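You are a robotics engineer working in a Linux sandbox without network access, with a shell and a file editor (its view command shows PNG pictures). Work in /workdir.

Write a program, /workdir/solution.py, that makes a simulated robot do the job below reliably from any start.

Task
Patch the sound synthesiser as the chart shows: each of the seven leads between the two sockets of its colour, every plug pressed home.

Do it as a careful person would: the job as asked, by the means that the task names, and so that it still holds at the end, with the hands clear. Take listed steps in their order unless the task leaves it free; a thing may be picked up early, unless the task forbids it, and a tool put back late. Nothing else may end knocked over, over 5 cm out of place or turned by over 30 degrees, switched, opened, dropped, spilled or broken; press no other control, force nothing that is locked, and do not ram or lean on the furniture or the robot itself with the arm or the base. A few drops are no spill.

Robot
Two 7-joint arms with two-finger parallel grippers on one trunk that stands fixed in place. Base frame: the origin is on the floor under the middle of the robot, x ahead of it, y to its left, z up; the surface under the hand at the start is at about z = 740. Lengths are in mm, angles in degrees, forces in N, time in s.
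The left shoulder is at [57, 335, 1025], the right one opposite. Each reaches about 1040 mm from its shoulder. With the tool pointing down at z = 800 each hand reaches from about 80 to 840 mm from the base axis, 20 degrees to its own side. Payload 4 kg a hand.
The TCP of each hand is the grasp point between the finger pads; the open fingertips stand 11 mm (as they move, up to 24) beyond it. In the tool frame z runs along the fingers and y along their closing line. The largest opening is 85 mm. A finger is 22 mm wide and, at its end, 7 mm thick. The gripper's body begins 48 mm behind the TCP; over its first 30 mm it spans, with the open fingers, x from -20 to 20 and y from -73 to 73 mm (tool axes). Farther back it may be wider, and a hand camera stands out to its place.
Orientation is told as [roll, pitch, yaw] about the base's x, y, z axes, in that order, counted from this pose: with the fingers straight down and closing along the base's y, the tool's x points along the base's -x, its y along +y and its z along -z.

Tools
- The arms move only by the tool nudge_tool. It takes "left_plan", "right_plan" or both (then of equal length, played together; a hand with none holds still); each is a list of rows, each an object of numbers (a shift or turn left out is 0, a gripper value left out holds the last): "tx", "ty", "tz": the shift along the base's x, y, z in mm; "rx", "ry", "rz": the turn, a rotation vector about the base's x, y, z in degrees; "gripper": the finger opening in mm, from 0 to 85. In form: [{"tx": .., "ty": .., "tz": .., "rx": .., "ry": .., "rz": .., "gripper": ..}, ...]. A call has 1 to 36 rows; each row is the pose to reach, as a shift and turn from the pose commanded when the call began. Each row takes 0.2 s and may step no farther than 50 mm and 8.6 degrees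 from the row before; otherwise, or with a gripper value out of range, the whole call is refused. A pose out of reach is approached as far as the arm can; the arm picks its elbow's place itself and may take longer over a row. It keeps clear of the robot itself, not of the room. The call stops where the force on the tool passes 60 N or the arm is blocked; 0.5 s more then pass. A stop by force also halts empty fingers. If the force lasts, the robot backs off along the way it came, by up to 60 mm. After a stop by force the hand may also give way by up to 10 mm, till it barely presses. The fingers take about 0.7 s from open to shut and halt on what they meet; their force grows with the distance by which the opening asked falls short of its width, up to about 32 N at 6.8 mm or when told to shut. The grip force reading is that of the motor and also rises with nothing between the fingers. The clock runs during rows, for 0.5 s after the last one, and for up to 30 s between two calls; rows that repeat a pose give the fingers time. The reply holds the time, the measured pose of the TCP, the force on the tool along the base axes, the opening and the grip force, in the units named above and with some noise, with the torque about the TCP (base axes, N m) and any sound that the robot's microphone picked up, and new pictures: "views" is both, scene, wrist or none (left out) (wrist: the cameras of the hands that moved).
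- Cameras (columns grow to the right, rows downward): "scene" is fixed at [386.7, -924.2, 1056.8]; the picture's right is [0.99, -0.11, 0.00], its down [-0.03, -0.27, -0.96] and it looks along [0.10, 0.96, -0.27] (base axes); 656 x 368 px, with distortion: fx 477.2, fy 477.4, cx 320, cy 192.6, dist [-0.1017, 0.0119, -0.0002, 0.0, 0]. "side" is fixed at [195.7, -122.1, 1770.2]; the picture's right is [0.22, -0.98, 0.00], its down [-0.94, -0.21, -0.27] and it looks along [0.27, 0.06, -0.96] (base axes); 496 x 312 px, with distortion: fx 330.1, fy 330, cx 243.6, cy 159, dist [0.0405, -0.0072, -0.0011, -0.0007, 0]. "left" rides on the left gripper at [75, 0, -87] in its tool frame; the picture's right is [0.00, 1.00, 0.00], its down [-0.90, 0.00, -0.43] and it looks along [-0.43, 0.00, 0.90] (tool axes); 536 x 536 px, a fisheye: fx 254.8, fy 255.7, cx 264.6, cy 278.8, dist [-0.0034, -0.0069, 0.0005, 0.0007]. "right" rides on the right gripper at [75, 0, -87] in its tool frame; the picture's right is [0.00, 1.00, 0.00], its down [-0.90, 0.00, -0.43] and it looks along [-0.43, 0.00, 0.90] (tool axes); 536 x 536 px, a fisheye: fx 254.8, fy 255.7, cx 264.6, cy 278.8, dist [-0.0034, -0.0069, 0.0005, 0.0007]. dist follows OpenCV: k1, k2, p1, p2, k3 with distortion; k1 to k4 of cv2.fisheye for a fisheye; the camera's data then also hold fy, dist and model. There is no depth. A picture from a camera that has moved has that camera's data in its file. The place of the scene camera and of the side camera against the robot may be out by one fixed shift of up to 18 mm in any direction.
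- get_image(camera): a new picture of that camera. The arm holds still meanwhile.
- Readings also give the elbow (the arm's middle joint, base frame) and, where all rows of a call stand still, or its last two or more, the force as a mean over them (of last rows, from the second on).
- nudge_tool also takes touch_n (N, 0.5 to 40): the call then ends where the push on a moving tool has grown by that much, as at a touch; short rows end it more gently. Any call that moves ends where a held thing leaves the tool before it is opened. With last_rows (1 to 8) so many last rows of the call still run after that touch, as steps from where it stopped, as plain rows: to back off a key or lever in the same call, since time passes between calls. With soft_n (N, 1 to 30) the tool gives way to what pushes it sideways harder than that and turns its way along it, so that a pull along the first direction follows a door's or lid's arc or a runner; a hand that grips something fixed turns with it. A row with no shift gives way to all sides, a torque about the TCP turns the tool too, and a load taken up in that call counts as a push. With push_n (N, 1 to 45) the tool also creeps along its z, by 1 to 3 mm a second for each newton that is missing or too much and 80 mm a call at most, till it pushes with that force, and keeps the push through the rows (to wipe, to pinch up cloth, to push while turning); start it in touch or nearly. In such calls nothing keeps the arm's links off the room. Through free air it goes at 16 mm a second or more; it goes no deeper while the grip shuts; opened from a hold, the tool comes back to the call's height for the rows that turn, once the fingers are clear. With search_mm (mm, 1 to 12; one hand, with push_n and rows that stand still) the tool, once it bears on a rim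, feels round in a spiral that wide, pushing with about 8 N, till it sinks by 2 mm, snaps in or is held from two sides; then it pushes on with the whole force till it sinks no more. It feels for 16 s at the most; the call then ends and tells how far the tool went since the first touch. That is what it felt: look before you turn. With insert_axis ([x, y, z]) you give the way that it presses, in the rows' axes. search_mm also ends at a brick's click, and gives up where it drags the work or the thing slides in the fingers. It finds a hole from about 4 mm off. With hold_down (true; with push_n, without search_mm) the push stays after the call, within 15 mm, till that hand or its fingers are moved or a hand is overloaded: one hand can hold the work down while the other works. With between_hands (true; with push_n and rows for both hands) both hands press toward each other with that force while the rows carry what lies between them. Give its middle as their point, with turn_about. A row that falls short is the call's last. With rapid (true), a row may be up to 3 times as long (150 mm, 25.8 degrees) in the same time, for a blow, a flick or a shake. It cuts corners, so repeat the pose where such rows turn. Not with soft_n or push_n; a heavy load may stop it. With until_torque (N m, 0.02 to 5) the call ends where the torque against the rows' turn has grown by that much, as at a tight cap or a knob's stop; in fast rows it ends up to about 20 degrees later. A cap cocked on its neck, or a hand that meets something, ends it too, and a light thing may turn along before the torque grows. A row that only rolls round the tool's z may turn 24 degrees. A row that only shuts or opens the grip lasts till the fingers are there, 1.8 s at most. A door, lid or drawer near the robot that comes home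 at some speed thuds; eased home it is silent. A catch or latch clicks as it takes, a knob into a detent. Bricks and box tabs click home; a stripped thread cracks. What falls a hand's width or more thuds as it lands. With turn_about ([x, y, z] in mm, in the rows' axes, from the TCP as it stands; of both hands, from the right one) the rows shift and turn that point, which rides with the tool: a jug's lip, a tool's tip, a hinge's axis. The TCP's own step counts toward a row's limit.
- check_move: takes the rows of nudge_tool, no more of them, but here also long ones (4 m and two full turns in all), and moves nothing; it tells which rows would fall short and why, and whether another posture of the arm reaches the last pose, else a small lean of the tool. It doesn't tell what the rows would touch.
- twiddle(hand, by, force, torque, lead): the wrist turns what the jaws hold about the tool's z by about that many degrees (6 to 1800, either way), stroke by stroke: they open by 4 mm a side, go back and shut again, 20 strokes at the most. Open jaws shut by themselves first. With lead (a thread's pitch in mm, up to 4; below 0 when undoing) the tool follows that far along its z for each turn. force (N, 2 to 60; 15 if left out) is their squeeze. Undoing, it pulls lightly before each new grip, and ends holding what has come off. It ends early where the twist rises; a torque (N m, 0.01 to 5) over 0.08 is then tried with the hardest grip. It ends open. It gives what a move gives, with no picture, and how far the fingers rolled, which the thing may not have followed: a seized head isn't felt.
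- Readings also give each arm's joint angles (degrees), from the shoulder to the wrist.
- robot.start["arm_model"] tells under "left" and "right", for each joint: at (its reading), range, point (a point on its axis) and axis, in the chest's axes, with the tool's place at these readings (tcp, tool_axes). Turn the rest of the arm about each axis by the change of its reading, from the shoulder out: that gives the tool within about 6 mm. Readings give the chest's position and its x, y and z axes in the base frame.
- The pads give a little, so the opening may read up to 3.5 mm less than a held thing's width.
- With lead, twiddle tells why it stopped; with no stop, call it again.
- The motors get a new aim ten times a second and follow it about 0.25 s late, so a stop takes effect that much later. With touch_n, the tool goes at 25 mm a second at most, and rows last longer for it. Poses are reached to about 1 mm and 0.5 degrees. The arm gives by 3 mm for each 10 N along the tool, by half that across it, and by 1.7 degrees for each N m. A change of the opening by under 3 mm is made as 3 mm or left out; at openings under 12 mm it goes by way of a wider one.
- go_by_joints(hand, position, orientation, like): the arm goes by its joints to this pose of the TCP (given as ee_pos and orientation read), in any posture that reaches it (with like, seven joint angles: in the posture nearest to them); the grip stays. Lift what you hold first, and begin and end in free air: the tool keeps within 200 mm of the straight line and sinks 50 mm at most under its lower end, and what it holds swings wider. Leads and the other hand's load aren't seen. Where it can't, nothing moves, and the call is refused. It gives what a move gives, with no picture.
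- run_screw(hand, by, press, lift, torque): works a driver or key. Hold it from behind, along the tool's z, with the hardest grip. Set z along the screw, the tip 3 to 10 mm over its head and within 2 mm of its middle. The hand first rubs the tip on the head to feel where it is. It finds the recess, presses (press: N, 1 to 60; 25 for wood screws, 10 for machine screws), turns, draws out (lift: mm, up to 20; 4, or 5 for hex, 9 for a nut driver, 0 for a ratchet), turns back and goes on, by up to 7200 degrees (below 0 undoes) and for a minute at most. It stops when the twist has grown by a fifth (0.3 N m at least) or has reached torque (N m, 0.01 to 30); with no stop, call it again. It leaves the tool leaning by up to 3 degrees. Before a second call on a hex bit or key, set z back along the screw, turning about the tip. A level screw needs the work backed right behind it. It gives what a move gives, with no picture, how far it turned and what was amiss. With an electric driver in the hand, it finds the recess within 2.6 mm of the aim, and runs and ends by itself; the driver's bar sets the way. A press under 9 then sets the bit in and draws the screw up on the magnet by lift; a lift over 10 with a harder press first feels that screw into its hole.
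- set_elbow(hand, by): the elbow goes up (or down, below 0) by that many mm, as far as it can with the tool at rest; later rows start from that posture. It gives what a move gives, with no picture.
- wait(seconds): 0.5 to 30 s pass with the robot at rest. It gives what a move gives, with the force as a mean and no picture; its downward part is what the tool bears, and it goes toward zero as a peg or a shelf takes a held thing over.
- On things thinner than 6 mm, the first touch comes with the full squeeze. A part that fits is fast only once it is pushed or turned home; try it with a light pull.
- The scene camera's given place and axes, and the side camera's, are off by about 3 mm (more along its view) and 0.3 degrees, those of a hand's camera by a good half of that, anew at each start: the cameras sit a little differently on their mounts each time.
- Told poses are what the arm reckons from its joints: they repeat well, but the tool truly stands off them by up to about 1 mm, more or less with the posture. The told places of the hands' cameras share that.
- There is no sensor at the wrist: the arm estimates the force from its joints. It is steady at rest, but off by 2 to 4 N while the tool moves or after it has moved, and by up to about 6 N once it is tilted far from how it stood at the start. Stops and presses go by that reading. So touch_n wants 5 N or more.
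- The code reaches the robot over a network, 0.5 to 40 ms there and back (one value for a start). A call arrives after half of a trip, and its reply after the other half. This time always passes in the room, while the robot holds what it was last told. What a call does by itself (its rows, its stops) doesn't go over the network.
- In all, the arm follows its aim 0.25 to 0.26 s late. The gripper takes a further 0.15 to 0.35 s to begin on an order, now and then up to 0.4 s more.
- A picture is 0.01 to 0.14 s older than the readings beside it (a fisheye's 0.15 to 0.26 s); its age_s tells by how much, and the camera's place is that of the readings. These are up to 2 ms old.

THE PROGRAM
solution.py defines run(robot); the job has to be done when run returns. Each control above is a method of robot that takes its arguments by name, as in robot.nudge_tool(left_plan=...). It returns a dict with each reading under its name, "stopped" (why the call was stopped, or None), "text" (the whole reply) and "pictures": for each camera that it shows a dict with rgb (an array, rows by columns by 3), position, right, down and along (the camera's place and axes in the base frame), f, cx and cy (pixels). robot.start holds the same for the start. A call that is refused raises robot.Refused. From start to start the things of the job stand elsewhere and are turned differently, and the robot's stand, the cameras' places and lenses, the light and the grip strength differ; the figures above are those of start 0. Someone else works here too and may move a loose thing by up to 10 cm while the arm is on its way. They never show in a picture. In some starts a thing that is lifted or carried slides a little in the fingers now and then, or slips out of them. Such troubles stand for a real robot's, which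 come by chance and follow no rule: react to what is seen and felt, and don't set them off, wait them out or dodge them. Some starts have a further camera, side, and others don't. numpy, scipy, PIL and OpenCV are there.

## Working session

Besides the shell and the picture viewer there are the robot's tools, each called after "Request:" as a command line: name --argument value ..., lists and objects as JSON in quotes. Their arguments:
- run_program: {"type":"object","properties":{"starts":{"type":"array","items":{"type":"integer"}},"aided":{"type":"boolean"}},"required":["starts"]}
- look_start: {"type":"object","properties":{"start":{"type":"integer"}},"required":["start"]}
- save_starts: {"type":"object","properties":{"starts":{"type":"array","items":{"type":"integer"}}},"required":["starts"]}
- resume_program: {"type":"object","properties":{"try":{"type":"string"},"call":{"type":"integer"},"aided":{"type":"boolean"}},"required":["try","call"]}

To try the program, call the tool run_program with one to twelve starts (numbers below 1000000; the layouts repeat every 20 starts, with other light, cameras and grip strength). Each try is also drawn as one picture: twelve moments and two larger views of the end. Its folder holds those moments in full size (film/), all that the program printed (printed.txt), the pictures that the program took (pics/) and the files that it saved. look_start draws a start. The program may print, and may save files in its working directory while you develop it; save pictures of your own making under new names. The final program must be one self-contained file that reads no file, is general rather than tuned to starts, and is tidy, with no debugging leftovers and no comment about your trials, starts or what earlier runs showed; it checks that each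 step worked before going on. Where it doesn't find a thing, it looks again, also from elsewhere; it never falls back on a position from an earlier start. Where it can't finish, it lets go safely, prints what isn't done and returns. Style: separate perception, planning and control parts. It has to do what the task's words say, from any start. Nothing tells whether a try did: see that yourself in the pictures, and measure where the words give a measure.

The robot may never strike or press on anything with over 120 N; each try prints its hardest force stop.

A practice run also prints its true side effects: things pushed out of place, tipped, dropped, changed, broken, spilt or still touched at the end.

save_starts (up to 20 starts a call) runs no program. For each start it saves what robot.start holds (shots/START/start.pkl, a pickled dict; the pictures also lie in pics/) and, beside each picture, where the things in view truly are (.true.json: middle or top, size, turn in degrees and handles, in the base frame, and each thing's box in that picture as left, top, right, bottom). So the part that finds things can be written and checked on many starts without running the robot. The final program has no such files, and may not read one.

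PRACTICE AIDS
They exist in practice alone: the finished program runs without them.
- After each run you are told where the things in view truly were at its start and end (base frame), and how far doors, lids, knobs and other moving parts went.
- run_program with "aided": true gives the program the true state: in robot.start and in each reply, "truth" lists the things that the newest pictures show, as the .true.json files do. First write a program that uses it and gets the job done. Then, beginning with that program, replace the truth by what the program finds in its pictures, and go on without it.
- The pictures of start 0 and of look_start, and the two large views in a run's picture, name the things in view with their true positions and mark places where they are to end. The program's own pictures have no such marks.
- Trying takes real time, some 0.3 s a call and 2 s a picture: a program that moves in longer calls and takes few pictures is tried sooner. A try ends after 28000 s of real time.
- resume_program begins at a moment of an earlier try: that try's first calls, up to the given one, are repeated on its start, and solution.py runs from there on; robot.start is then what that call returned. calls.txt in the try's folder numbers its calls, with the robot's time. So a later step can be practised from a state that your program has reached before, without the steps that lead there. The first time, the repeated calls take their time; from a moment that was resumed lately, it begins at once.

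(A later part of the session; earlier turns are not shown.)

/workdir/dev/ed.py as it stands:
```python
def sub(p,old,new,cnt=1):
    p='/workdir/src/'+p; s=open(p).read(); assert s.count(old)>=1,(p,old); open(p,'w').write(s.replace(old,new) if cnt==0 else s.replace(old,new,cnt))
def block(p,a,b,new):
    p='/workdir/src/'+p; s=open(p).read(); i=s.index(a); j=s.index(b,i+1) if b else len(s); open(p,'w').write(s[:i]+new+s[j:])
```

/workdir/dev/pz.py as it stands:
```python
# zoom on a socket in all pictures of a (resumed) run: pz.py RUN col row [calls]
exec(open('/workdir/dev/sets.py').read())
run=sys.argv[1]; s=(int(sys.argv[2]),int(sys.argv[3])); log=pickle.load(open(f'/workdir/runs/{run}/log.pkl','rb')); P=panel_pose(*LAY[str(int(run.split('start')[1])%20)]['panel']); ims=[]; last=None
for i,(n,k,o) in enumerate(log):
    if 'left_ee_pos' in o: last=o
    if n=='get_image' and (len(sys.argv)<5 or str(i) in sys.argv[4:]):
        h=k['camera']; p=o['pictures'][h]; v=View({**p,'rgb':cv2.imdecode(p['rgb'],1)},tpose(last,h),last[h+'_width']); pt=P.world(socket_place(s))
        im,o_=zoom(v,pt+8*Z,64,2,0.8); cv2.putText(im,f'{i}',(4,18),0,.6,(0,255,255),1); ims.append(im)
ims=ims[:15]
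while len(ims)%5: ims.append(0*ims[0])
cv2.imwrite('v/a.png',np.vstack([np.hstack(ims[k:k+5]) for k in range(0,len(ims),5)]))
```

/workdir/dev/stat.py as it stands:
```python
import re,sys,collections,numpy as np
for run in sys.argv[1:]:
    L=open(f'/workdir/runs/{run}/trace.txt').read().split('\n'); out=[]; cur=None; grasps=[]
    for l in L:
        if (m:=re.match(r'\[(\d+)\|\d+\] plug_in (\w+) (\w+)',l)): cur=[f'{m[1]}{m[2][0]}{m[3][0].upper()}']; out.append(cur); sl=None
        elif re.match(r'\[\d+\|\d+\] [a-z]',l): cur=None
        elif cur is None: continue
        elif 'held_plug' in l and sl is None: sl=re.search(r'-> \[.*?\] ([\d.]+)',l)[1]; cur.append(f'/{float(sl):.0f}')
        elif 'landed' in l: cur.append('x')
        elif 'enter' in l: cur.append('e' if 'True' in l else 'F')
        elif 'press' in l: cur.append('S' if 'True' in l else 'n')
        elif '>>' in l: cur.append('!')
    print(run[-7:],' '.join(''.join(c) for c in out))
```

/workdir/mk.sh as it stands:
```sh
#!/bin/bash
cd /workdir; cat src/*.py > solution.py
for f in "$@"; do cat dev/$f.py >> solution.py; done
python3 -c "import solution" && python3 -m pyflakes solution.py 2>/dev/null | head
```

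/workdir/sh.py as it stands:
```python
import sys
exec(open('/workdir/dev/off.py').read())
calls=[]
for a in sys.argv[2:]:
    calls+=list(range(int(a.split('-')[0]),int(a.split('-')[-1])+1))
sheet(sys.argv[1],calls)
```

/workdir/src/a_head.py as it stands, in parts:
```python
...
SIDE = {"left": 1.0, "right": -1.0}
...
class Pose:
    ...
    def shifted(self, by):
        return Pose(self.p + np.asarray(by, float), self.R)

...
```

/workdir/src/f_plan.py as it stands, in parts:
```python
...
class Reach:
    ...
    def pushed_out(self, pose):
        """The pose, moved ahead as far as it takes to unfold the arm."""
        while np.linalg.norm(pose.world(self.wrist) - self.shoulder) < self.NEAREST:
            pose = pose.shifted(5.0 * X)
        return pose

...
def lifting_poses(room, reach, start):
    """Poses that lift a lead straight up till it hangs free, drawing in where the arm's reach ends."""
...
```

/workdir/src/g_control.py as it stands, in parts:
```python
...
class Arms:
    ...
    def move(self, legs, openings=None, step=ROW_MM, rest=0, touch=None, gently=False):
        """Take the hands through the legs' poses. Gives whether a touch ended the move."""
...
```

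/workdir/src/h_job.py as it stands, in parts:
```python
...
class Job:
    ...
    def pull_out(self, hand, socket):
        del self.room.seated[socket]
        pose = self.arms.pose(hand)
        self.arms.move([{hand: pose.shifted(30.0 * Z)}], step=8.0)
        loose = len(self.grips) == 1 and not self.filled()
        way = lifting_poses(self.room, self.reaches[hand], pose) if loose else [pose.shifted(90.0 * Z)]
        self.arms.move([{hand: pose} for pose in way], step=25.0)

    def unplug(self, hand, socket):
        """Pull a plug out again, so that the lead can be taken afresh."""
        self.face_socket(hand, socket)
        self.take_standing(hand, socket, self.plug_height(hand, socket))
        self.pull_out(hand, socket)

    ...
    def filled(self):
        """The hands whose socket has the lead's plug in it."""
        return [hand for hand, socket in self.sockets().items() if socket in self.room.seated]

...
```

View /workdir/v/a.png

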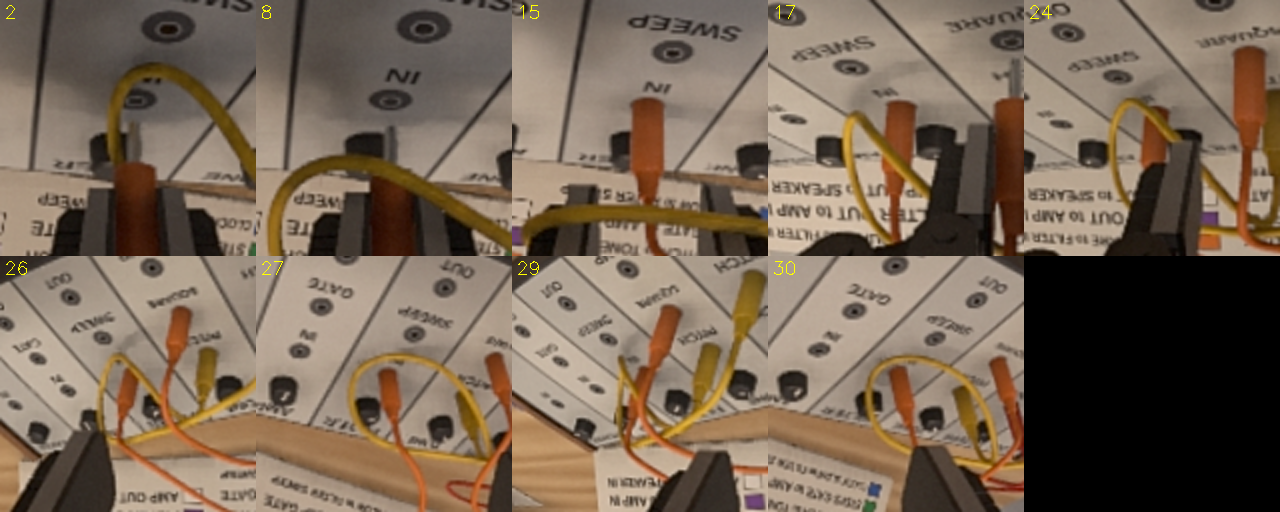

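```bash
cd /workdir && python3 dev/mkres.py 016_start5 203 1 && ./mk.sh debug res
```

```text
{(1, 0): 'red', (0, 0): 'red', (2, 0): 'yellow', (1, 1): 'yellow', (3, 0): 'orange'} dict_keys(['left']) orange
```

Request:
resume_program --try "016_start5" --call 203 --aided true

```text
start 5: the program ran to its end; ended at 405 s after 91 calls; force stops 0; side effects: none; picture: runs/018_start5/film.png
truly, at the start (base frame, mm): red patch lead middle [480.0, 235.0, 743.0]; red plug middle [532.0, 140.0, 746.0], turned 73.0 degrees; red plug middle [563.0, 175.0, 746.0], turned 132.0 degrees; yellow patch lead middle [417.0, -344.0, 742.0]; yellow plug middle [355.0, -261.0, 746.0], turned -155.0 degrees; yellow plug middle [393.0, -243.0, 746.0], turned -155.0 degrees; green patch lead middle [312.0, 262.0, 742.0]; green plug middle [278.0, 164.0, 746.0], turned -7.0 degrees; green plug middle [320.0, 158.0, 746.0], turned -7.0 degrees; blue patch lead middle [589.0, -440.0, 742.0]; blue plug middle [557.0, -341.0, 746.0], turned 6.0 degrees; blue plug middle [599.0, -336.0, 746.0], turned 6.0 degrees; orange patch lead middle [379.0, -184.0, 742.0]; orange plug middle [354.0, -108.0, 746.0], turned -141.0 degrees; orange plug middle [386.0, -82.0, 746.0], turned 40.0 degrees; purple patch lead middle [495.0, 222.0, 744.0]
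truly, at the end (base frame, mm): red patch lead middle [588.0, -6.0, 807.0]; red plug middle [541.0, 29.0, 795.0], turned -110.0 degrees; red plug middle [538.0, -25.0, 795.0], turned 104.0 degrees; yellow patch lead middle [569.0, -23.0, 835.0]; yellow plug middle [534.0, -79.0, 795.0], turned 111.0 degrees; yellow plug middle [504.0, -23.0, 795.0], turned -97.0 degrees; green patch lead middle [312.0, 262.0, 742.0]; green plug middle [278.0, 164.0, 746.0], turned -7.0 degrees; green plug middle [320.0, 158.0, 746.0], turned -7.0 degrees; blue patch lead middle [589.0, -440.0, 742.0]; blue plug middle [557.0, -341.0, 746.0], turned 6.0 degrees; blue plug middle [599.0, -336.0, 746.0], turned 6.0 degrees; orange patch lead middle [513.0, -77.0, 811.0]; orange plug middle [531.0, -133.0, 795.0], turned 174.0 degrees; orange plug middle [500.0, -77.0, 795.0], turned 176.0 degrees; purple patch lead middle [478.0, 223.0, 742.0]
[36] orange lead: a plug doesn't snap home, so it is put in again
[67] orange lead: a plug doesn't snap home, so it is put in again
[91] Not patched: blue, purple, green, white
```

```bash
cd /workdir; sed '/inspect/,$d' runs/018_start5/trace.txt | cut -c1-160; python3 dev/pz.py 018_start5 2 1
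```

```text
[0|293] plug_in orange left (2, 1)
[2|296]    held_plug 0.60 [11.6  0.  30.1] 46.0 -> [11.6  0.4 30.1] 45.8 err [0.2 0.6 0.2] tilt 1/-180
[2|296]    cord_near 1.0
[2|296]    aim [ 0.6  1.8 -0.7]
[6|301]    moved_along_sight landed 0.6 [ 0.6  0.  -1.5] err [ 0.7  1.  -0.3] tilt 1/-180
[8|302]    held_plug 0.64 [12.2  0.4 28.7] 45.8 -> [12.2  0.4 28.8] 45.5 err [-1.4  1.4  0.1] tilt 1/-180
[8|302]    cord_near 0.0
[8|302]    aim [ 0.1  0.9 -0.7]
[12|306]    moved_along_sight landed -1.1 [-1.2 -0.1  2.9] err [-1.4  1.4  0.5] tilt 1/-180
[14|307]    held_plug 0.64 [11.   0.3 31.7] 45.5 -> [10.6  0.2 31.5] 45.0 err [ 1.6  0.4 -0.5] tilt 1/-180
[14|307]    cord_near 0.0
[14|307]    aim [0.5 0.7 0.1]
[16|310]    enter True fwd/left/z [ 0.5  0.6 -8.2] F [-0.9, 3.1, 5.6] err [1.6 0.2 0. ] tilt 1/-180
[18|313]    press 22.0 [  0.3  -0.4 -11.9] False
[21|316]    standing_plug orange (2, 1) h 0.0
[24|320]    close_on left w 11.2 f 35.1 [ 9.7 -0.  32.9] 35 at [500.3 -77.9 798. ]
[26|323]    press 24.0 [  2.8  -1.3 -12.3] False
[29|326]    standing_plug orange (2, 1) h 1.0
[32|330]    close_on left w 11.2 f 34.8 [10.6 -0.  33. ] 35 at [500.3 -77.9 799. ]
[34|333]    press 30.0 [  3.7  -1.5 -11. ] False
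[34|333] pull_out orange left (2, 1)
[36|335] >> orange lead: a plug doesn't snap home, so it is put in again
[36|335] plug_in orange left (2, 1)
[38|336]    held_plug 0.65 [10.6 -0.  33. ] 35.1 -> [ 9.6  0.4 31.5] 35.1 err [ 0.4  0.4 -0.4] tilt 1/178
[38|336]    cord_near 1.0
[38|336]    aim [ 0.3  0.8 -0.5]
[40|340]    enter True fwd/left/z [ 0.6  0.2 -8.2] F [-1.9, 2.9, 7.0] err [ 0.3 -0.  -0.7] tilt 1/178
[40|340] sweep orange left (2, 1)
[43|347]    held_plug 0.55 [ 9.6  0.4 31.5] 35.1 -> [ 9.4  0.2 31.5] 34.4 err [1.  0.8 0.1] tilt 1/178
[43|347]    cord_near 4.0
[43|347]    aim [ 0.3  1.  -0.6]
[47|352]    enter True fwd/left/z [ 0.3  0.1 -7.8] F [1.2, 2.1, 6.9] err [ 0.3  0.1 -0.3] tilt 1/178
[49|355]    press 22.0 [ -0.3  -0.3 -11.2] False
[52|357]    standing_plug orange (2, 1) h -0.5
[55|361]    close_on left w 11.2 f 34.6 [ 9.3 -0.  33.1] 35 at [500.3 -77.9 797.5]
[57|364]    press 24.0 [ -1.9   0.3 -13.6] False
[60|367]    standing_plug orange (2, 1) h 0.5
[63|371]    close_on left w 11.2 f 35.1 [ 9.5 -0.  33.1] 35 at [500.3 -77.9 798.5]
[65|374]    press 30.0 [ -1.3  -0.1 -12.7] False
[65|374] pull_out orange left (2, 1)
[67|376] >> orange lead: a plug doesn't snap home, so it is put in again
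[67|376] plug_in orange left (2, 1)
[69|378]    held_plug 0.64 [ 9.5 -0.  33.1] 35.0 -> [ 8.1  0.  31.1] 35.3 err [ 0.8 -0.1 -0.9] tilt 2/177
[69|378]    cord_near 0.0
[69|378]    aim [ 0.3  1.4 -0.7]
[72|382]    enter True fwd/left/z [ 0.7 -0.4 -7.7] F [-1.0, 1.5, 7.7] err [ 0.3 -0.  -0.3] tilt 1/177
[72|382] sweep orange left (2, 1)
[75|389]    held_plug 0.58 [ 8.1  0.  31.1] 35.3 -> [ 8.1 -0.3 31.1] 35.0 err [ 0.6  0.4 -0.4] tilt 2/177
[75|389]    cord_near 0.0
[75|389]    aim [ 0.1  0.9 -0.6]
[79|393]    enter True fwd/left/z [ 0.4 -0.6 -8. ] F [2.1, 2.9, 7.1] err [-0.2 -0.7 -0.5] tilt 1/176
[80|396]   ! snap 
[81|397]    press 22.0 [  0.4  -0.2 -13.8] True
[84|400]    standing_plug orange (2, 1) h 1.0
```

View /workdir/v/a.png

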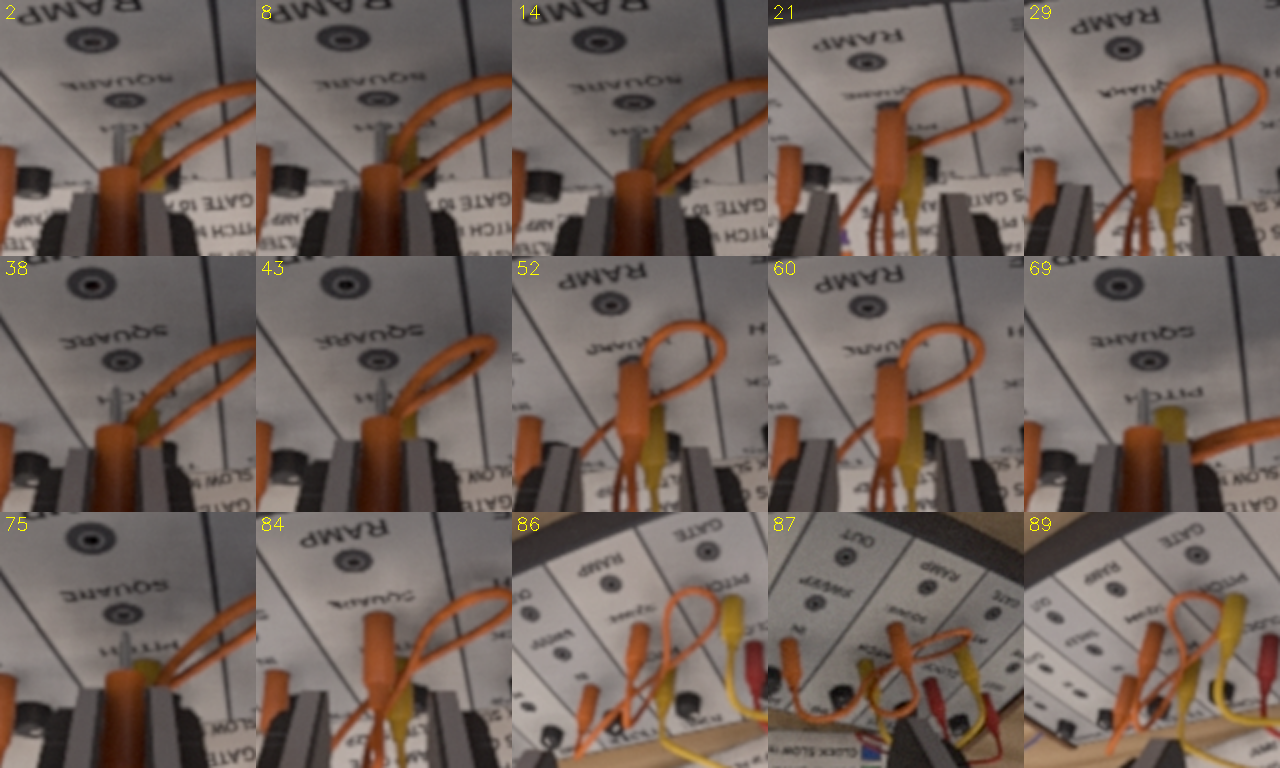

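```bash
cd /workdir && cat > /tmp/e.py <<'E'
exec(open('/workdir/dev/ed.py').read())
block('h_job.py','    def pull_out(','    def unplug(','''    def pull_out(self, hand, socket):
        """Draw a held plug out of its socket, and so far away that its cord has to settle anew."""
        del self.room.seated[socket]
        pose, reach = self.arms.pose(hand), self.reaches[hand]
        self.arms.move([{hand: pose.shifted(30.0 * Z)}], step=8.0)
        if len(self.grips) == 1 and not self.filled():
            way = lifting_poses(self.room, reach, pose)
        else:
            way = [pose.shifted(90.0 * Z), reach.pushed_out(pose.shifted((-50.0, SIDE[hand] * 40.0 * (self.sweeps[socket] % 2), 120.0)))]
        self.arms.move([{hand: pose} for pose in way], step=25.0)

''')
E
python3 /tmp/e.py && ./mk.sh debug
```

```text
(no output)
```

Request:
run_program --starts '[21,22,23,24,26,28,29,30]' --aided true

```text
start 21: the program ran to its end; ended at 663 s after 486 calls; force stops 0; side effects: none; picture: runs/019_start21/film.png
truly, at the start (base frame, mm): red patch lead middle [561.0, 233.0, 742.0]; red plug middle [520.0, 138.0, 746.0], turned 169.0 degrees; red plug middle [561.0, 129.0, 746.0], turned -11.0 degrees; yellow patch lead middle [394.0, -481.0, 742.0]; yellow plug middle [394.0, -376.0, 746.0], turned 168.0 degrees; yellow plug middle [436.0, -385.0, 746.0], turned 168.0 degrees; green patch lead middle [336.0, 207.0, 742.0]; green plug middle [260.0, 136.0, 746.0], turned -37.0 degrees; green plug middle [294.0, 112.0, 746.0], turned -37.0 degrees; blue patch lead middle [566.0, -419.0, 742.0]; blue plug middle [497.0, -341.0, 746.0], turned 30.0 degrees; blue plug middle [533.0, -320.0, 746.0], turned 30.0 degrees; orange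 patch lead middle [301.0, -72.0, 742.0]; orange plug middle [254.0, 22.0, 746.0], turned -165.0 degrees; orange plug middle [295.0, 32.0, 746.0], turned -165.0 degrees; purple patch lead middle [416.0, 264.0, 743.0]
truly, at the end (base frame, mm): red patch lead middle [528.0, 9.0, 807.0]; red plug middle [482.0, 45.0, 795.0], turned -114.0 degrees; red plug middle [479.0, -9.0, 795.0], turned 100.0 degrees; yellow patch lead middle [413.0, -62.0, 817.0]; yellow plug middle [445.0, -8.0, 795.0], turned -128.0 degrees; yellow plug middle [477.0, -63.0, 795.0], turned 96.0 degrees; green patch lead middle [397.0, -119.0, 827.0]; green plug middle [439.0, -170.0, 795.0], turned 87.0 degrees; green plug middle [411.0, -7.0, 795.0], turned -106.0 degrees; blue patch lead middle [492.0, -33.0, 822.0]; blue plug middle [441.0, -116.0, 795.0], turned 99.0 degrees; blue plug middle [448.0, 46.0, 795.0], turned -112.0 degrees; orange patch lead middle [508.0, -66.0, 821.0]; orange plug middle [475.0, -117.0, 795.0], turned 105.0 degrees; orange plug middle [443.0, -62.0, 795.0], turned -101.0 degrees; purple patch lead middle [478.0, -98.0, 853.0]
[366] green lead: the plug moved as it was taken
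[486] All seven leads are patched.

start 22: the program ran to its end; ended at 723 s after 548 calls; force stops 0; side effects: none; picture: runs/019_start22/film.png
truly, at the start (base frame, mm): red patch lead middle [631.0, 322.0, 742.0]; red plug middle [608.0, 220.0, 746.0], turned 179.0 degrees; red plug middle [650.0, 220.0, 746.0], turned -1.0 degrees; yellow patch lead middle [453.0, -277.0, 742.0]; yellow plug middle [456.0, -172.0, 746.0], turned 167.0 degrees; yellow plug middle [497.0, -182.0, 746.0], turned 166.0 degrees; green patch lead middle [465.0, 334.0, 742.0]; green plug middle [447.0, 231.0, 746.0], turned 1.0 degrees; green plug middle [489.0, 232.0, 746.0], turned 1.0 degrees; blue patch lead middle [715.0, -417.0, 742.0]; blue plug middle [660.0, -328.0, 746.0], turned 20.0 degrees; blue plug middle [699.0, -314.0, 746.0], turned 20.0 degrees; orange patch lead middle [443.0, 7.0, 742.0]; orange plug middle [459.0, 111.0, 746.0], turned 159.0 degrees; orange plug middle [498.0, 96.0, 746.0], turned 160.0 degrees; purple patch lead middle [543.0, 287.0, 742.0]
truly, at the end (base frame, mm): red patch lead middle [685.0, 57.0, 805.0]; red plug middle [637.0, 88.0, 795.0], turned -112.0 degrees; red plug middle [639.0, 34.0, 795.0], turned 109.0 degrees; yellow patch lead middle [671.0, 38.0, 825.0]; yellow plug middle [640.0, -20.0, 795.0], turned 100.0 degrees; yellow plug middle [605.0, 33.0, 795.0], turned -63.0 degrees; green patch lead middle [563.0, -76.0, 818.0]; green plug middle [609.0, -129.0, 795.0], turned 128.0 degrees; green plug middle [571.0, 32.0, 795.0], turned -103.0 degrees; blue patch lead middle [654.0, 10.0, 832.0]; blue plug middle [607.0, -75.0, 795.0], turned 122.0 degrees; blue plug middle [603.0, 87.0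, 795.0], turned -113.0 degrees; orange patch lead middle [670.0, -23.0, 817.0]; orange plug middle [641.0, -74.0, 795.0], turned 111.0 degrees; orange plug middle [606.0, -21.0, 795.0], turned -98.0 degrees; purple patch lead middle [654.0, -74.0, 829.0]
[548] All seven leads are patched.

start 23: the program ran to its end; ended at 907 s after 671 calls; force stops 0; side effects: none; picture: runs/019_start23/film.png
truly, at the start (base frame, mm): red patch lead middle [526.0, 231.0, 742.0]; red plug middle [552.0, 130.0, 746.0], turned 24.0 degrees; red plug middle [589.0, 148.0, 746.0], turned -152.0 degrees; yellow patch lead middle [465.0, -464.0, 742.0]; yellow plug middle [455.0, -360.0, 746.0], turned 174.0 degrees; yellow plug middle [497.0, -365.0, 746.0], turned 174.0 degrees; green patch lead middle [392.0, 230.0, 742.0]; green plug middle [363.0, 130.0, 746.0], turned -5.0 degrees; green plug middle [404.0, 126.0, 746.0], turned -5.0 degrees; blue patch lead middle [559.0, -471.0, 742.0]; blue plug middle [568.0, -367.0, 746.0], turned -17.0 degrees; blue plug middle [608.0, -379.0, 746.0], turned -16.0 degrees; orange patch lead middle [318.0, -196.0, 742.0]; orange plug middle [360.0, -101.0, 746.0], turned -36.0 degrees; orange plug middle [394.0, -125.0, 746.0], turned -36.0 degrees; purple patch lead middle [456.0, 262.0, 744.0]
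truly, at the end (base frame, mm): red patch lead middle [598.0, -2.0, 809.0]; red plug middle [544.0, 25.0, 795.0], turned -110.0 degrees; red plug middle [552.0, -28.0, 795.0], turned 102.0 degrees; yellow patch lead middle [502.0, -90.0, 812.0]; yellow plug middle [518.0, -32.0, 795.0], turned -123.0 degrees; yellow plug middle [559.0, -81.0, 795.0], turned 100.0 degrees; green patch lead middle [483.0, -128.0, 856.0]; green plug middle [541.0, -193.0, 795.0], turned 126.0 degrees; green plug middle [484.0, -38.0, 795.0], turned -99.0 degrees; blue patch lead middle [520.0, -91.0, 839.0]; blue plug middle [510.0, 20.0, 795.0], turned -123.0 degrees; blue plug middle [534.0, -140.0, 795.0], turned 109.0 degrees; orange patch lead middle [590.0, -81.0, 815.0]; orange plug middle [567.0, -135.0, 795.0], turned 118.0 degrees; orange plug middle [526.0, -87.0, 795.0], turned -88.0 degrees; purple patch lead middle [579.0, -133.0, 825.0]
[86] red lead: a plug doesn't snap home, so it is put in again
[514] white lead: the plug has shifted in the fingers
[541] white lead: the plug moved as it was taken
[558] white lead: the plug moved as it was taken
[636] white lead: a plug doesn't snap home, so it is put in again
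[671] All seven leads are patched.

start 24: the program ran to its end; ended at 670 s after 485 calls; force stops 0; side effects: none; picture: runs/019_start24/film.png
truly, at the start (base frame, mm): red patch lead middle [604.0, 303.0, 742.0]; red plug middle [551.0, 213.0, 746.0], turned 161.0 degrees; red plug middle [590.0, 199.0, 746.0], turned -19.0 degrees; yellow patch lead middle [417.0, -405.0, 742.0]; yellow plug middle [418.0, -296.0, 746.0], turned -4.0 degrees; yellow plug middle [451.0, -312.0, 746.0], turned 171.0 degrees; green patch lead middle [354.0, 286.0, 742.0]; green plug middle [331.0, 185.0, 746.0], turned -1.0 degrees; green plug middle [373.0, 184.0, 746.0], turned -1.0 degrees; blue patch lead middle [513.0, -397.0, 742.0]; blue plug middle [507.0, -294.0, 746.0], turned -6.0 degrees; blue plug middle [548.0, -299.0, 746.0], turned -11.0 degrees; orange patch lead middle [304.0, -133.0, 742.0]; orange plug middle [303.0, -29.0, 746.0], turned 169.0 degrees; orange plug middle [344.0, -37.0, 746.0], turned 169.0 degrees; purple patch lead middle [498.0, 277.0, 742.0]
truly, at the end (base frame, mm): red patch lead middle [555.0, 51.0, 809.0]; red plug middle [500.0, 79.0, 795.0], turned -115.0 degrees; red plug middle [509.0, 26.0, 795.0], turned 102.0 degrees; yellow patch lead middle [541.0, 33.0, 843.0]; yellow plug middle [519.0, -27.0, 795.0], turned 111.0 degrees; yellow plug middle [476.0, 20.0, 795.0], turned -100.0 degrees; green patch lead middle [519.0, -50.0, 839.0]; green plug middle [443.0, 14.0, 795.0], turned -109.0 degrees; green plug middle [505.0, -139.0, 795.0], turned 105.0 degrees; blue patch lead middle [449.0, -18.0, 832.0]; blue plug middle [466.0, 73.0, 795.0], turned -119.0 degrees; blue plug middle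 [495.0, -86.0, 795.0], turned 106.0 degrees; orange patch lead middle [464.0, -83.0, 818.0]; orange plug middle [486.0, -33.0, 795.0], turned -112.0 degrees; orange plug middle [529.0, -80.0, 795.0], turned 97.0 degrees; purple patch lead middle [521.0, -60.0, 849.0]
[485] All seven leads are patched.

start 26: the program ran to its end; ended at 682 s after 486 calls; force stops 0; side effects: none; picture: runs/019_start26/film.png
truly, at the start (base frame, mm): red patch lead middle [722.0, 164.0, 742.0]; red plug middle [656.0, 83.0, 746.0], turned 152.0 degrees; red plug middle [693.0, 64.0, 746.0], turned -28.0 degrees; yellow patch lead middle [445.0, -384.0, 742.0]; yellow plug middle [420.0, -281.0, 746.0], turned 160.0 degrees; yellow plug middle [459.0, -295.0, 746.0], turned -20.0 degrees; green patch lead middle [474.0, 192.0, 742.0]; green plug middle [429.0, 98.0, 746.0], turned -15.0 degrees; green plug middle [469.0, 88.0, 746.0], turned -15.0 degrees; blue patch lead middle [708.0, -401.0, 742.0]; blue plug middle [742.0, -303.0, 746.0], turned -31.0 degrees; blue plug middle [778.0, -324.0, 746.0], turned -31.0 degrees; orange patch lead middle [418.0, -114.0, 742.0]; orange plug middle [443.0, -13.0, 746.0], turned 155.0 degrees; orange plug middle [481.0, -31.0, 746.0], turned 155.0 degrees; purple patch lead middle [555.0, 215.0, 742.0]
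truly, at the end (base frame, mm): red patch lead middle [677.0, -66.0, 813.0]; red plug middle [626.0, -32.0, 795.0], turned -115.0 degrees; red plug middle [624.0, -86.0, 795.0], turned 103.0 degrees; yellow patch lead middle [631.0, -162.0, 826.0]; yellow plug middle [590.0, -85.0, 795.0], turned -100.0 degrees; yellow plug middle [623.0, -140.0, 795.0], turned -151.0 degrees; green patch lead middle [540.0, -192.0, 827.0]; green plug middle [585.0, -246.0, 795.0], turned 124.0 degrees; green plug middle [556.0, -84.0, 795.0], turned -102.0 degrees; blue patch lead middle [637.0, -111.0, 830.0]; blue plug middle [587.0, -192.0, 795.0], turned 114.0 degrees; blue plug middle [592.0, -31.0, 795.0], turned -115.0 degrees; orange patch lead middle [654.0, -139.0, 830.0]; orange plug middle [621.0, -194.0, 795.0], turned 110.0 degrees; orange plug middle [589.0, -138.0, 795.0], turned -99.0 degrees; purple patch lead middle [549.0, -253.0, 823.0]
[486] All seven leads are patched.

start 28: the program ran to its end; ended at 659 s after 477 calls; force stops 0; side effects: none; picture: runs/019_start28/film.png
truly, at the start (base frame, mm): red patch lead middle [619.0, 353.0, 742.0]; red plug middle [573.0, 260.0, 746.0], turned 165.0 degrees; red plug middle [613.0, 249.0, 746.0], turned -15.0 degrees; yellow patch lead middle [368.0, -246.0, 746.0]; yellow plug middle [369.0, -143.0, 746.0], turned 164.0 degrees; yellow plug middle [410.0, -153.0, 746.0], turned -13.0 degrees; green patch lead middle [387.0, 345.0, 742.0]; green plug middle [394.0, 241.0, 746.0], turned 16.0 degrees; green plug middle [434.0, 252.0, 746.0], turned 15.0 degrees; blue patch lead middle [534.0, -348.0, 742.0]; blue plug middle [569.0, -250.0, 746.0], turned -31.0 degrees;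 blue plug middle [605.0, -271.0, 746.0], turned -31.0 degrees; orange patch lead middle [389.0, -94.0, 742.0]; orange plug middle [366.0, -16.0, 746.0], turned -165.0 degrees; orange plug middle [406.0, -5.0, 746.0], turned -165.0 degrees; purple patch lead middle [523.0, 366.0, 742.0]
truly, at the end (base frame, mm): red patch lead middle [612.0, 132.0, 849.0]; red plug middle [555.0, 93.0, 795.0], turned 120.0 degrees; red plug middle [556.0, 147.0, 795.0], turned -100.0 degrees; yellow patch lead middle [584.0, 100.0, 837.0]; yellow plug middle [554.0, 39.0, 795.0], turned 117.0 degrees; yellow plug middle [521.0, 94.0, 795.0], turned -103.0 degrees; green patch lead middle [551.0, 18.0, 836.0]; green plug middle [487.0, 95.0, 795.0], turned -108.0 degrees; green plug middle [518.0, -68.0, 795.0], turned 100.0 degrees; blue patch lead middle [502.0, 32.0, 831.0]; blue plug middle [521.0, 148.0, 795.0], turned -126.0 degrees; blue plug middle [519.0, -14.0, 795.0], turned 101.0 degrees; orange patch lead middle [576.0, 40.0, 833.0]; orange plug middle [553.0, -15.0, 795.0], turned 160.0 degrees; orange plug middle [520.0, 40.0, 795.0], turned -141.0 degrees; purple patch lead middle [546.0, 8.0, 849.0]
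[477] All seven leads are patched.

start 29: the program ran to its end; ended at 802 s after 581 calls; force stops 0; side effects: none; picture: runs/019_start29/film.png
truly, at the start (base frame, mm): red patch lead middle [645.0, 184.0, 742.0]; red plug middle [641.0, 80.0, 746.0], turned -170.0 degrees; red plug middle [683.0, 87.0, 746.0], turned 10.0 degrees; yellow patch lead middle [463.0, -443.0, 742.0]; yellow plug middle [404.0, -357.0, 746.0], turned -157.0 degrees; yellow plug middle [442.0, -341.0, 746.0], turned -157.0 degrees; green patch lead middle [271.0, 243.0, 742.0]; green plug middle [289.0, 141.0, 746.0], turned 22.0 degrees; green plug middle [328.0, 156.0, 746.0], turned 21.0 degrees; blue patch lead middle [576.0, -464.0, 742.0]; blue plug middle [543.0, -365.0, 746.0], turned 7.0 degrees; blue plug middle [584.0, -360.0, 746.0], turned 7.0 degrees; orange patch lead middle [265.0, -172.0, 742.0]; orange plug middle [290.0, -71.0, 746.0], turned -26.0 degrees; orange plug middle [328.0, -89.0, 746.0], turned -26.0 degrees; purple patch lead middle [408.0, 232.0, 742.0]
truly, at the end (base frame, mm): red patch lead middle [535.0, 18.0, 807.0]; red plug middle [487.0, 52.0, 795.0], turned -115.0 degrees; red plug middle [488.0, -2.0, 795.0], turned 96.0 degrees; yellow patch lead middle [427.0, -58.0, 817.0]; yellow plug middle [454.0, -2.0, 795.0], turned -132.0 degrees; yellow plug middle [490.0, -56.0, 795.0], turned 93.0 degrees; green patch lead middle [415.0, -66.0, 876.0]; green plug middle [458.0, -164.0, 796.0], turned 142.0 degrees; green plug middle [420.0, -3.0, 796.0], turned -108.0 degrees; blue patch lead middle [502.0, -25.0, 819.0]; blue plug middle [457.0, -110.0, 795.0], turned 92.0 degrees; blue plug middle [453.0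, 52.0, 795.0], turned -109.0 degrees; orange patch lead middle [456.0, -129.0, 822.0]; orange plug middle [456.0, -57.0, 795.0], turned -127.0 degrees; orange plug middle [491.0, -109.0, 795.0], turned 107.0 degrees; purple patch lead middle [503.0, -110.0, 826.0]
[216] orange lead: a plug doesn't snap home, so it is put in again
[401] purple lead: a plug doesn't snap home, so it is put in again
[581] All seven leads are patched.

start 30: the program ran to its end; ended at 1103 s after 832 calls; force stops 1, the hardest at 60 N; side effects: green patch a on the floor; green patch b on the floor; picture: runs/019_start30/film.png
truly, at the start (base frame, mm): red patch lead middle [561.0, 314.0, 742.0]; red plug middle [543.0, 212.0, 746.0], turned -179.0 degrees; red plug middle [585.0, 213.0, 746.0], turned 1.0 degrees; yellow patch lead middle [388.0, -408.0, 742.0]; yellow plug middle [413.0, -306.0, 746.0], turned 154.0 degrees; yellow plug middle [450.0, -325.0, 746.0], turned 154.0 degrees; green patch lead middle [370.0, 208.0, 742.0]; green plug middle [293.0, 138.0, 746.0], turned -37.0 degrees; green plug middle [327.0, 113.0, 746.0], turned -37.0 degrees; blue patch lead middle [545.0, -433.0, 742.0]; blue plug middle [512.0, -334.0, 746.0], turned 6.0 degrees; blue plug middle [554.0, -329.0, 746.0], turned 6.0 degrees; orange patch lead middle [321.0, -141.0, 742.0]; orange plug middle [291.0, -41.0, 746.0], turned -175.0 degrees; orange plug middle [333.0, -38.0, 746.0], turned -175.0 degrees; purple patch lead middle [411.0, 254.0, 744.0]
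truly, at the end (base frame, mm): red patch lead middle [526.0, 21.0, 806.0]; red plug middle [492.0, 66.0, 795.0], turned -130.0 degrees; red plug middle [472.0, 16.0, 795.0], turned 80.0 degrees; yellow patch lead middle [503.0, -2.0, 823.0]; yellow plug middle [452.0, -34.0, 795.0], turned 89.0 degrees; yellow plug middle [441.0, 28.0, 795.0], turned -115.0 degrees; green patch lead middle [252.0, -366.0, 18.0]; green plug middle [229.0, -397.0, 7.0], turned 139.0 degrees; green plug middle [145.0, -317.0, 6.0], turned 20.0 degrees; blue patch lead middle [477.0, -11.0, 832.0]; blue plug middle [401.0, -72.0, 795.0], turned 91.0 degrees; blue plug middle [460.0, 79.0, 795.0], turned -128.0 degrees; orange patch lead middle [389.0, -82.0, 820.0]; orange plug middle [420.0, -22.0, 795.0], turned -148.0 degrees; orange plug middle [432.0, -85.0, 795.0], turned 77.0 degrees; purple patch lead middle [441.0, -87.0, 818.0]
[517] white lead: a plug doesn't snap home, so it is put in again
[531] white lead: the plug has shifted in the fingers
[555] white lead: the left hand fell short by 58 mm and 4 degrees
[568] white lead: the plug moved as it was taken
[593] white lead: the plug has shifted in the fingers
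[628] white lead: the plug moved as it was taken
[667] green lead: the right fingers shut to 2.5 mm, not on a plug
[696] green lead: stopped in row 15 (right hand): the force on the tool passed its limit at 60 N (the readings are f
[750] green lead: the left fingers shut to 0.0 mm, not on a plug
[784] green lead: no plug was found hanging from the lead
[796] green lead: no plug of the lead lies within reach
[808] green lead: no plug of the lead lies within reach
[820] green lead: no plug of the lead lies within reach
[832] green lead: no plug of the lead lies within reach
[832] dev abort
```

```bash
cd /workdir; python3 dev/stat.py 019_start2{1,2,3,4,6,8,9} 019_start30; sed -n '/pick_up white/,$p' runs/019_start30/trace.txt | grep -v "swing\|hanging_plug 1\|cord_near 0.0\| aim " | awk '!(/standing_plug/ && (/h -?[012]\.[0-9]/) && insp) {print} /inspect/{insp=1}' | cut -c1-140 | head -130
```

```text
start21 50rR/36eS 61rL/38ennS 124yR/34eS 135yL/36eS 181oR/41eS 192oL/40eS 238bL/36eS 248bR/39eS 296pR/34eS 305pL/34xenS 377gR/35eS 389gL/35eS 440wR/35xeS 454wL/35xxxSen
start22 50rR/37xennS 79rL/39xxxeS 142yR/35eS 153yL/34eS 204oR/38xxxenS 236oL/36eS 282bL/38eS 293bR/38xxeS 354pR/37xenS 376pL/38eS 426gR/36eS 437gL/37eS 495wR/37eS 506wL/34xxxe
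start23 51rR/35eS 62rL/38ennn 86rL/35e 149yR/34eS 160yL/36eS 205oR/40eS 216oL/36enS 279bL/35xxxnenS 311bR/34eS 359pR/37eS 370pL/39ennS 435gR/35eS 446gL/37enS 503wR/39eS 512wL/39! 573wR/35xxeS 593wL/34xxxnennn 636wL/35e
start24 52rR/36enS 68rL/38eS 119yR/39eS 128yL/36eS 184oR/34eS 195oL/34eS 247bL/34enS 265bR/35e 322pR/34eS 331pL/35e 386gR/38eS 396gL/38xeS 459wR/38eS 468wL/38eS
start26 46rR/38eS 55rL/39eS 102yR/45eS 111yL/33enS 165oR/39eS 176oL/35enS 232bL/37xxenS 261bR/38eS 313pR/35eS 322pL/35eS 374gR/33eS 383gL/35eS 439wR/39xxxSen 463wL/35e
start28 50rR/35eS 60rL/34eS 107yR/41eS 116yL/36eS 164oR/36eS 175oL/37ennS 239bL/35eS 250bR/36eS 302pR/35eS 313pL/36xenS 372gR/36eS 381gL/38eS 433wR/35eS 443wL/34xxxneS
start29 52rR/38eS 63rL/39eS 113yR/37xenS 133yL/36eS 190oR/35ennn 216oR/34e 234oL/36enS 295bL/36eS 306bR/39eS 355pR/37xe 376pL/38ennn 401pL/35e 458gR/36eS 468gL/36eS 520wR/34enS 537wL/34xxxne
start30 50rR/34xeS 65rL/37eS 116yR/37eS 127yL/35enS 180oR/36xennS 210oL/36enS 265bL/36eS 274bR/39eS 329pR/35e 345pL/40eS 394gR/37e 410gL/37xennS 477wR/35eS 488wL/35e 517wL/35xx! 579wR/33eS 591wL/35! 639wR/34eS 695gR! 696gR/35e 712gL/35xxxnenn!
[440|602] pick_up white
[447|612]    close_on right w 11.2 f 27.2 [14.2 -0.  19.1] 90 at [ 340.7 -263.5  745.5]
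[448|615] hand_over white right
[460|630]    hanging_plug 2 0.77 off [11.6 -2.4  0.6] tilt 2 
[460|630]    air_grasps gap 114 rpy [ -3. -36. -34.]
[462|634]    close_on left w 11.2 f 26.1 [ 9.4  0.  31.4] 35 at [ 411.6 -235.2  875.6]
[463|634]    held_plug 0.60 [ 9.4  0.  31.4] 34.8 -> [ 8.8  0.2 30.8] 33.8 
[463|634] hand_over white left
[474|650]    hanging_plug 2 0.71 off [-17.  -10.9  -0.6] tilt 15 
[474|650]    air_grasps gap 125 rpy [ 18. -35.  61.]
[476|655]    close_on right w 10.8 f 26.7 [ 9.8  0.  32.8] 36 at [383.   96.3 874.4]
[477|655]    held_plug 0.83 [ 9.8  0.  32.8] 35.6 -> [ 9.8 -0.5 32.8] 35.6 
[477|655] plug_in white right (5, 0)
[479|659]    held_plug 0.66 [ 9.8  0.  32.8] 35.6 -> [ 9.8 -0.4 33.2] 34.6 
[483|664]    enter True fwd/left/z [ 1.1 -0.1 -8.3] F [-0.1, 0.1, 6.9] 
[484|666]   ! snap 
[485|667]    press 22.0 [  0.8   0.2 -14.9] True
[488|670]    standing_plug white (5, 0) h 0.0
[488|670] plug_in white left (4, 2)
[490|672]    held_plug 0.65 [ 9.4  0.  31.4] 34.8 -> [10.6 -0.2 32.9] 35.1 
[490|672]    cord_near 199.0
[493|676]    enter True fwd/left/z [-1.4 -0.9 -7.3] F [-4.3, 1.7, 11.2] 
[493|676] sweep white left (4, 2)
[496|684]    held_plug 0.52 [10.6 -0.2 32.9] 35.1 -> [ 8.7 -0.2 30.7] 33.6 
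[496|684]    cord_near 187.0
[498|687]    enter True fwd/left/z [-0.3  0.1 -7.6] F [-0.3, 1.3, 11.5] 
[500|690]    press 22.0 [-0.2 -0.1 -9.7] False
[503|692]    standing_plug white (4, 2) h 3.1
[506|696]    close_on left w 11.2 f 26.7 [ 9.8 -0.  32.7] 35 at [ 435.8 -143.9  800.4]
[508|699]    press 24.0 [ -0.1  -0.6 -12.7] False
[511|702]    standing_plug white (4, 2) h 0.0
[514|706]    close_on left w 11.6 f 26.7 [ 9.7 -0.  33. ] 35 at [ 435.8 -143.9  797.3]
[515|707]   ! None stopped in row 5 (left hand): the held thing left the tool; the commanded pose is now the measured one
[515|707]    press 30.0 [ -0.7   0.9 -12.5] False
[515|707] pull_out white left (4, 2)
[517|710] >> white lead: a plug doesn't snap home, so it is put in again
[517|710] plug_in white left (4, 2)
[519|712]    held_plug 0.62 [ 9.7 -0.  33. ] 35.0 -> [ 8.8 -0.6 31.8] 35.0 
[519|712]    cord_near 159.0
[523|717]    moved_along_sight landed -15.5 [-2.1  0.   4.6] 
[525|718]    held_plug 0.45 [ 6.8 -0.5 36.3] 35.0 -> [ 7.  -0.7 36.2] 36.3 
[525|718]    cord_near 84.0
[529|723]    moved_along_sight landed -11.9 [-2.   0.   4.6] 
[531|724]    held_plug 0.62 [ 5.  -0.7 40.7] 36.3 -> [ 3.5 -1.2 39. ] 35.5 
[531|724] >> white lead: the plug has shifted in the fingers
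[531|724] unplug white right (5, 0)
[531|724] face_socket white right (5, 0)
[532|728]   ! pop 
[533|728]    standing_plug white (5, 0) h 0.0
[536|732]    close_on right w 11.2 f 27.0 [ 9.7 -0.  32.9] 35 at [ 392.2 -185.   797.3]
[536|732] pull_out white right (5, 0)
[537|733]   ! pop 
[538|735] hand_over white right
[553|753]    hanging_plug 2 0.86 off [-55.1 -11.2   4.2] tilt 42 
[553|753]    air_grasps gap 148 rpy [ 37. -45. -40.]
[555|757] >> white lead: the left hand fell short by 58 mm and 4 degrees
[555|757] hand_over white right
[563|766]    hanging_plug 2 0.79 off [-54.   16.3   4.8] tilt 42 
[563|766]    air_grasps gap 149 rpy [ 37. -45. -64.]
[565|770]    close_on left w 11.2 f 26.8 [ 9.   0.  32.3] 35 at [ 346.  -200.8  879.8]
[566|770]    held_plug 0.29 [ 9.   0.  32.3] 34.9 -> [ 8.2 -1.  30.9] 35.4 
[568|773] >> white lead: the plug moved as it was taken
[568|773] hand_over white right
[576|782]    hanging_plug 2 0.84 off [-56.3   3.8   4.7] tilt 41 
[576|782]    air_grasps gap 149 rpy [ 37. -45. -52.]
[578|786]    close_on left w 11.2 f 26.7 [ 9.1  0.  32. ] 35 at [ 343.7 -213.2  879.7]
[579|786]    held_plug 0.67 [ 9.1  0.  32. ] 35.1 -> [ 8.6 -0.5 31.6] 34.3 
[579|786] plug_in white right (5, 0)
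[581|789]    take_posture left [ 62  59 -49  90  96  93  75]
[583|793]    held_plug 0.74 [ 9.7 -0.  32.9] 35.0 -> [ 9.1  0.2 32.8] 33.0 
[586|797]    enter True fwd/left/z [-0.3  1.1 -7.9] F [2.3, 1.9, 9.3] 
[587|800]   ! snap 
[588|800]    press 22.0 [ -0.1   1.4 -14.4] True
[591|803]    standing_plug white (5, 0) h 0.0
[591|803] plug_in white left (4, 2)
[593|807]    held_plug 0.53 [ 9.1  0.  32. ] 35.1 -> [14.1  1.2 39.2] 35.1 
[593|807] >> white lead: the plug has shifted in the fingers
[593|807] unplug white right (5, 0)
[593|807] face_socket white right (5, 0)
[595|809]    take_posture left [ 35  45 -62 110  85  70  59]
[597|812]    standing_plug white (5, 0) h 0.0
[600|816]    close_on right w 11.2 f 26.6 [10.5  0.  32.5] 35 at [ 392.2 -185.   797.3]
[600|816] pull_out white right (5, 0)
[601|818]   ! pop 
[602|819] hand_over white right
[604|822]    take_posture right [  3  26 -78 135  65  72  36]
[619|839]    hanging_plug None
[623|843]    hanging_plug None
[623|843]    hanging_plug 2 0.73 off [-53.2   2.4  11.3] tilt 41 
[623|843]    air_grasps gap 150 rpy [ 38. -46. -83.]
[625|848]    close_on left w 11.2 f 26.8 [ 8.7  0.  31.5] 35 at [ 346.8 -214.6  886.3]
[626|848]    held_plug 0.42 [ 8.7  0.  31.5] 34.6 -> [ 8.7  0.2 31.3] 35.3 
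[628|850] >> white lead: the plug moved as it was taken
[628|850] hand_over white right
[636|858]    hanging_plug 2 0.76 off [-53.2 -10.6  11.3] tilt 40 
[636|858]    air_grasps gap 149 rpy [ 38. -46. -65.]
[638|863]    close_on left w 11.2 f 26.9 [ 8.7  0.  32.6] 33 at [ 346.8 -227.6  886.3]
[639|863]    held_plug 0.54 [ 8.7  0.  32.6] 33.4 -> [ 7.6  0.  31.2] 32.9 
[639|863] plug_in white right (5, 0)
[641|866]    take_posture left [ 57  57 -51 100 105  86  77]
[643|870]    held_plug 0.73 [10.5  0.  32.5] 35.3 -> [ 9.7 -0.2 31.8] 34.3 
[643|870]    cord_near 18.0
[647|875]    enter True fwd/left/z [-1.   0.2 -8.1] F [2.1, -1.0, 8.2] 
[648|877]   ! snap 
[649|878]    press 22.0 [ -0.9   0.8 -14. ] True
[652|880]    standing_plug white (5, 0) h 0.0
[652|880] put_down white
[654|883] inspect white
[660|887]    standing_plug orange (3, 0) h None
[660|887]    standing_plug orange (2, 1) h None
[660|887]    standing_plug orange (2, 1) h None
[660|887]    standing_plug blue (3, 1) h None
[660|887]    standing_plug purple (4, 0) h 5.5
[660|887]    standing_plug purple (4, 0) h None
[660|887]    standing_plug purple (3, 2) h 7.5
[660|887]    standing_plug green (4, 1) h None
[660|887]    standing_plug green (4, 1) h None
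[660|887]    standing_plug green (4, 1) h None
[660|887]    standing_plug green (4, 1) h None
[660|887] face_socket green right (4, 1)
[662|891]    standing_plug green (4, 1) h None
[667|897] >> green lead: the right fingers shut to 2.5 mm, not on a plug
[667|897] unplug green left (1, 2)
[667|897] face_socket green left (1, 2)
[669|900]    take_posture left [ -53   44 -100  112   53   76  119]
[674|907]    close_on left w 10.8 f 26.5 [ 9.3 -0.  32.1] 35 at [408.9  40.8 797.8]
[674|907] pull_out green left (1, 2)
[675|908]   ! pop 
[676|912] hand_over green left
[692|928]    hanging_plug 2 0.83 off [-51.8   0.8   8.8] tilt 12 err [ 1.1  0.1 -0.2] tilt 13/-42
```

```bash
cd /workdir && python3 sh.py 019_start30 490 496 503 511 519 525 531 593 662
```

```text
(no output)
```

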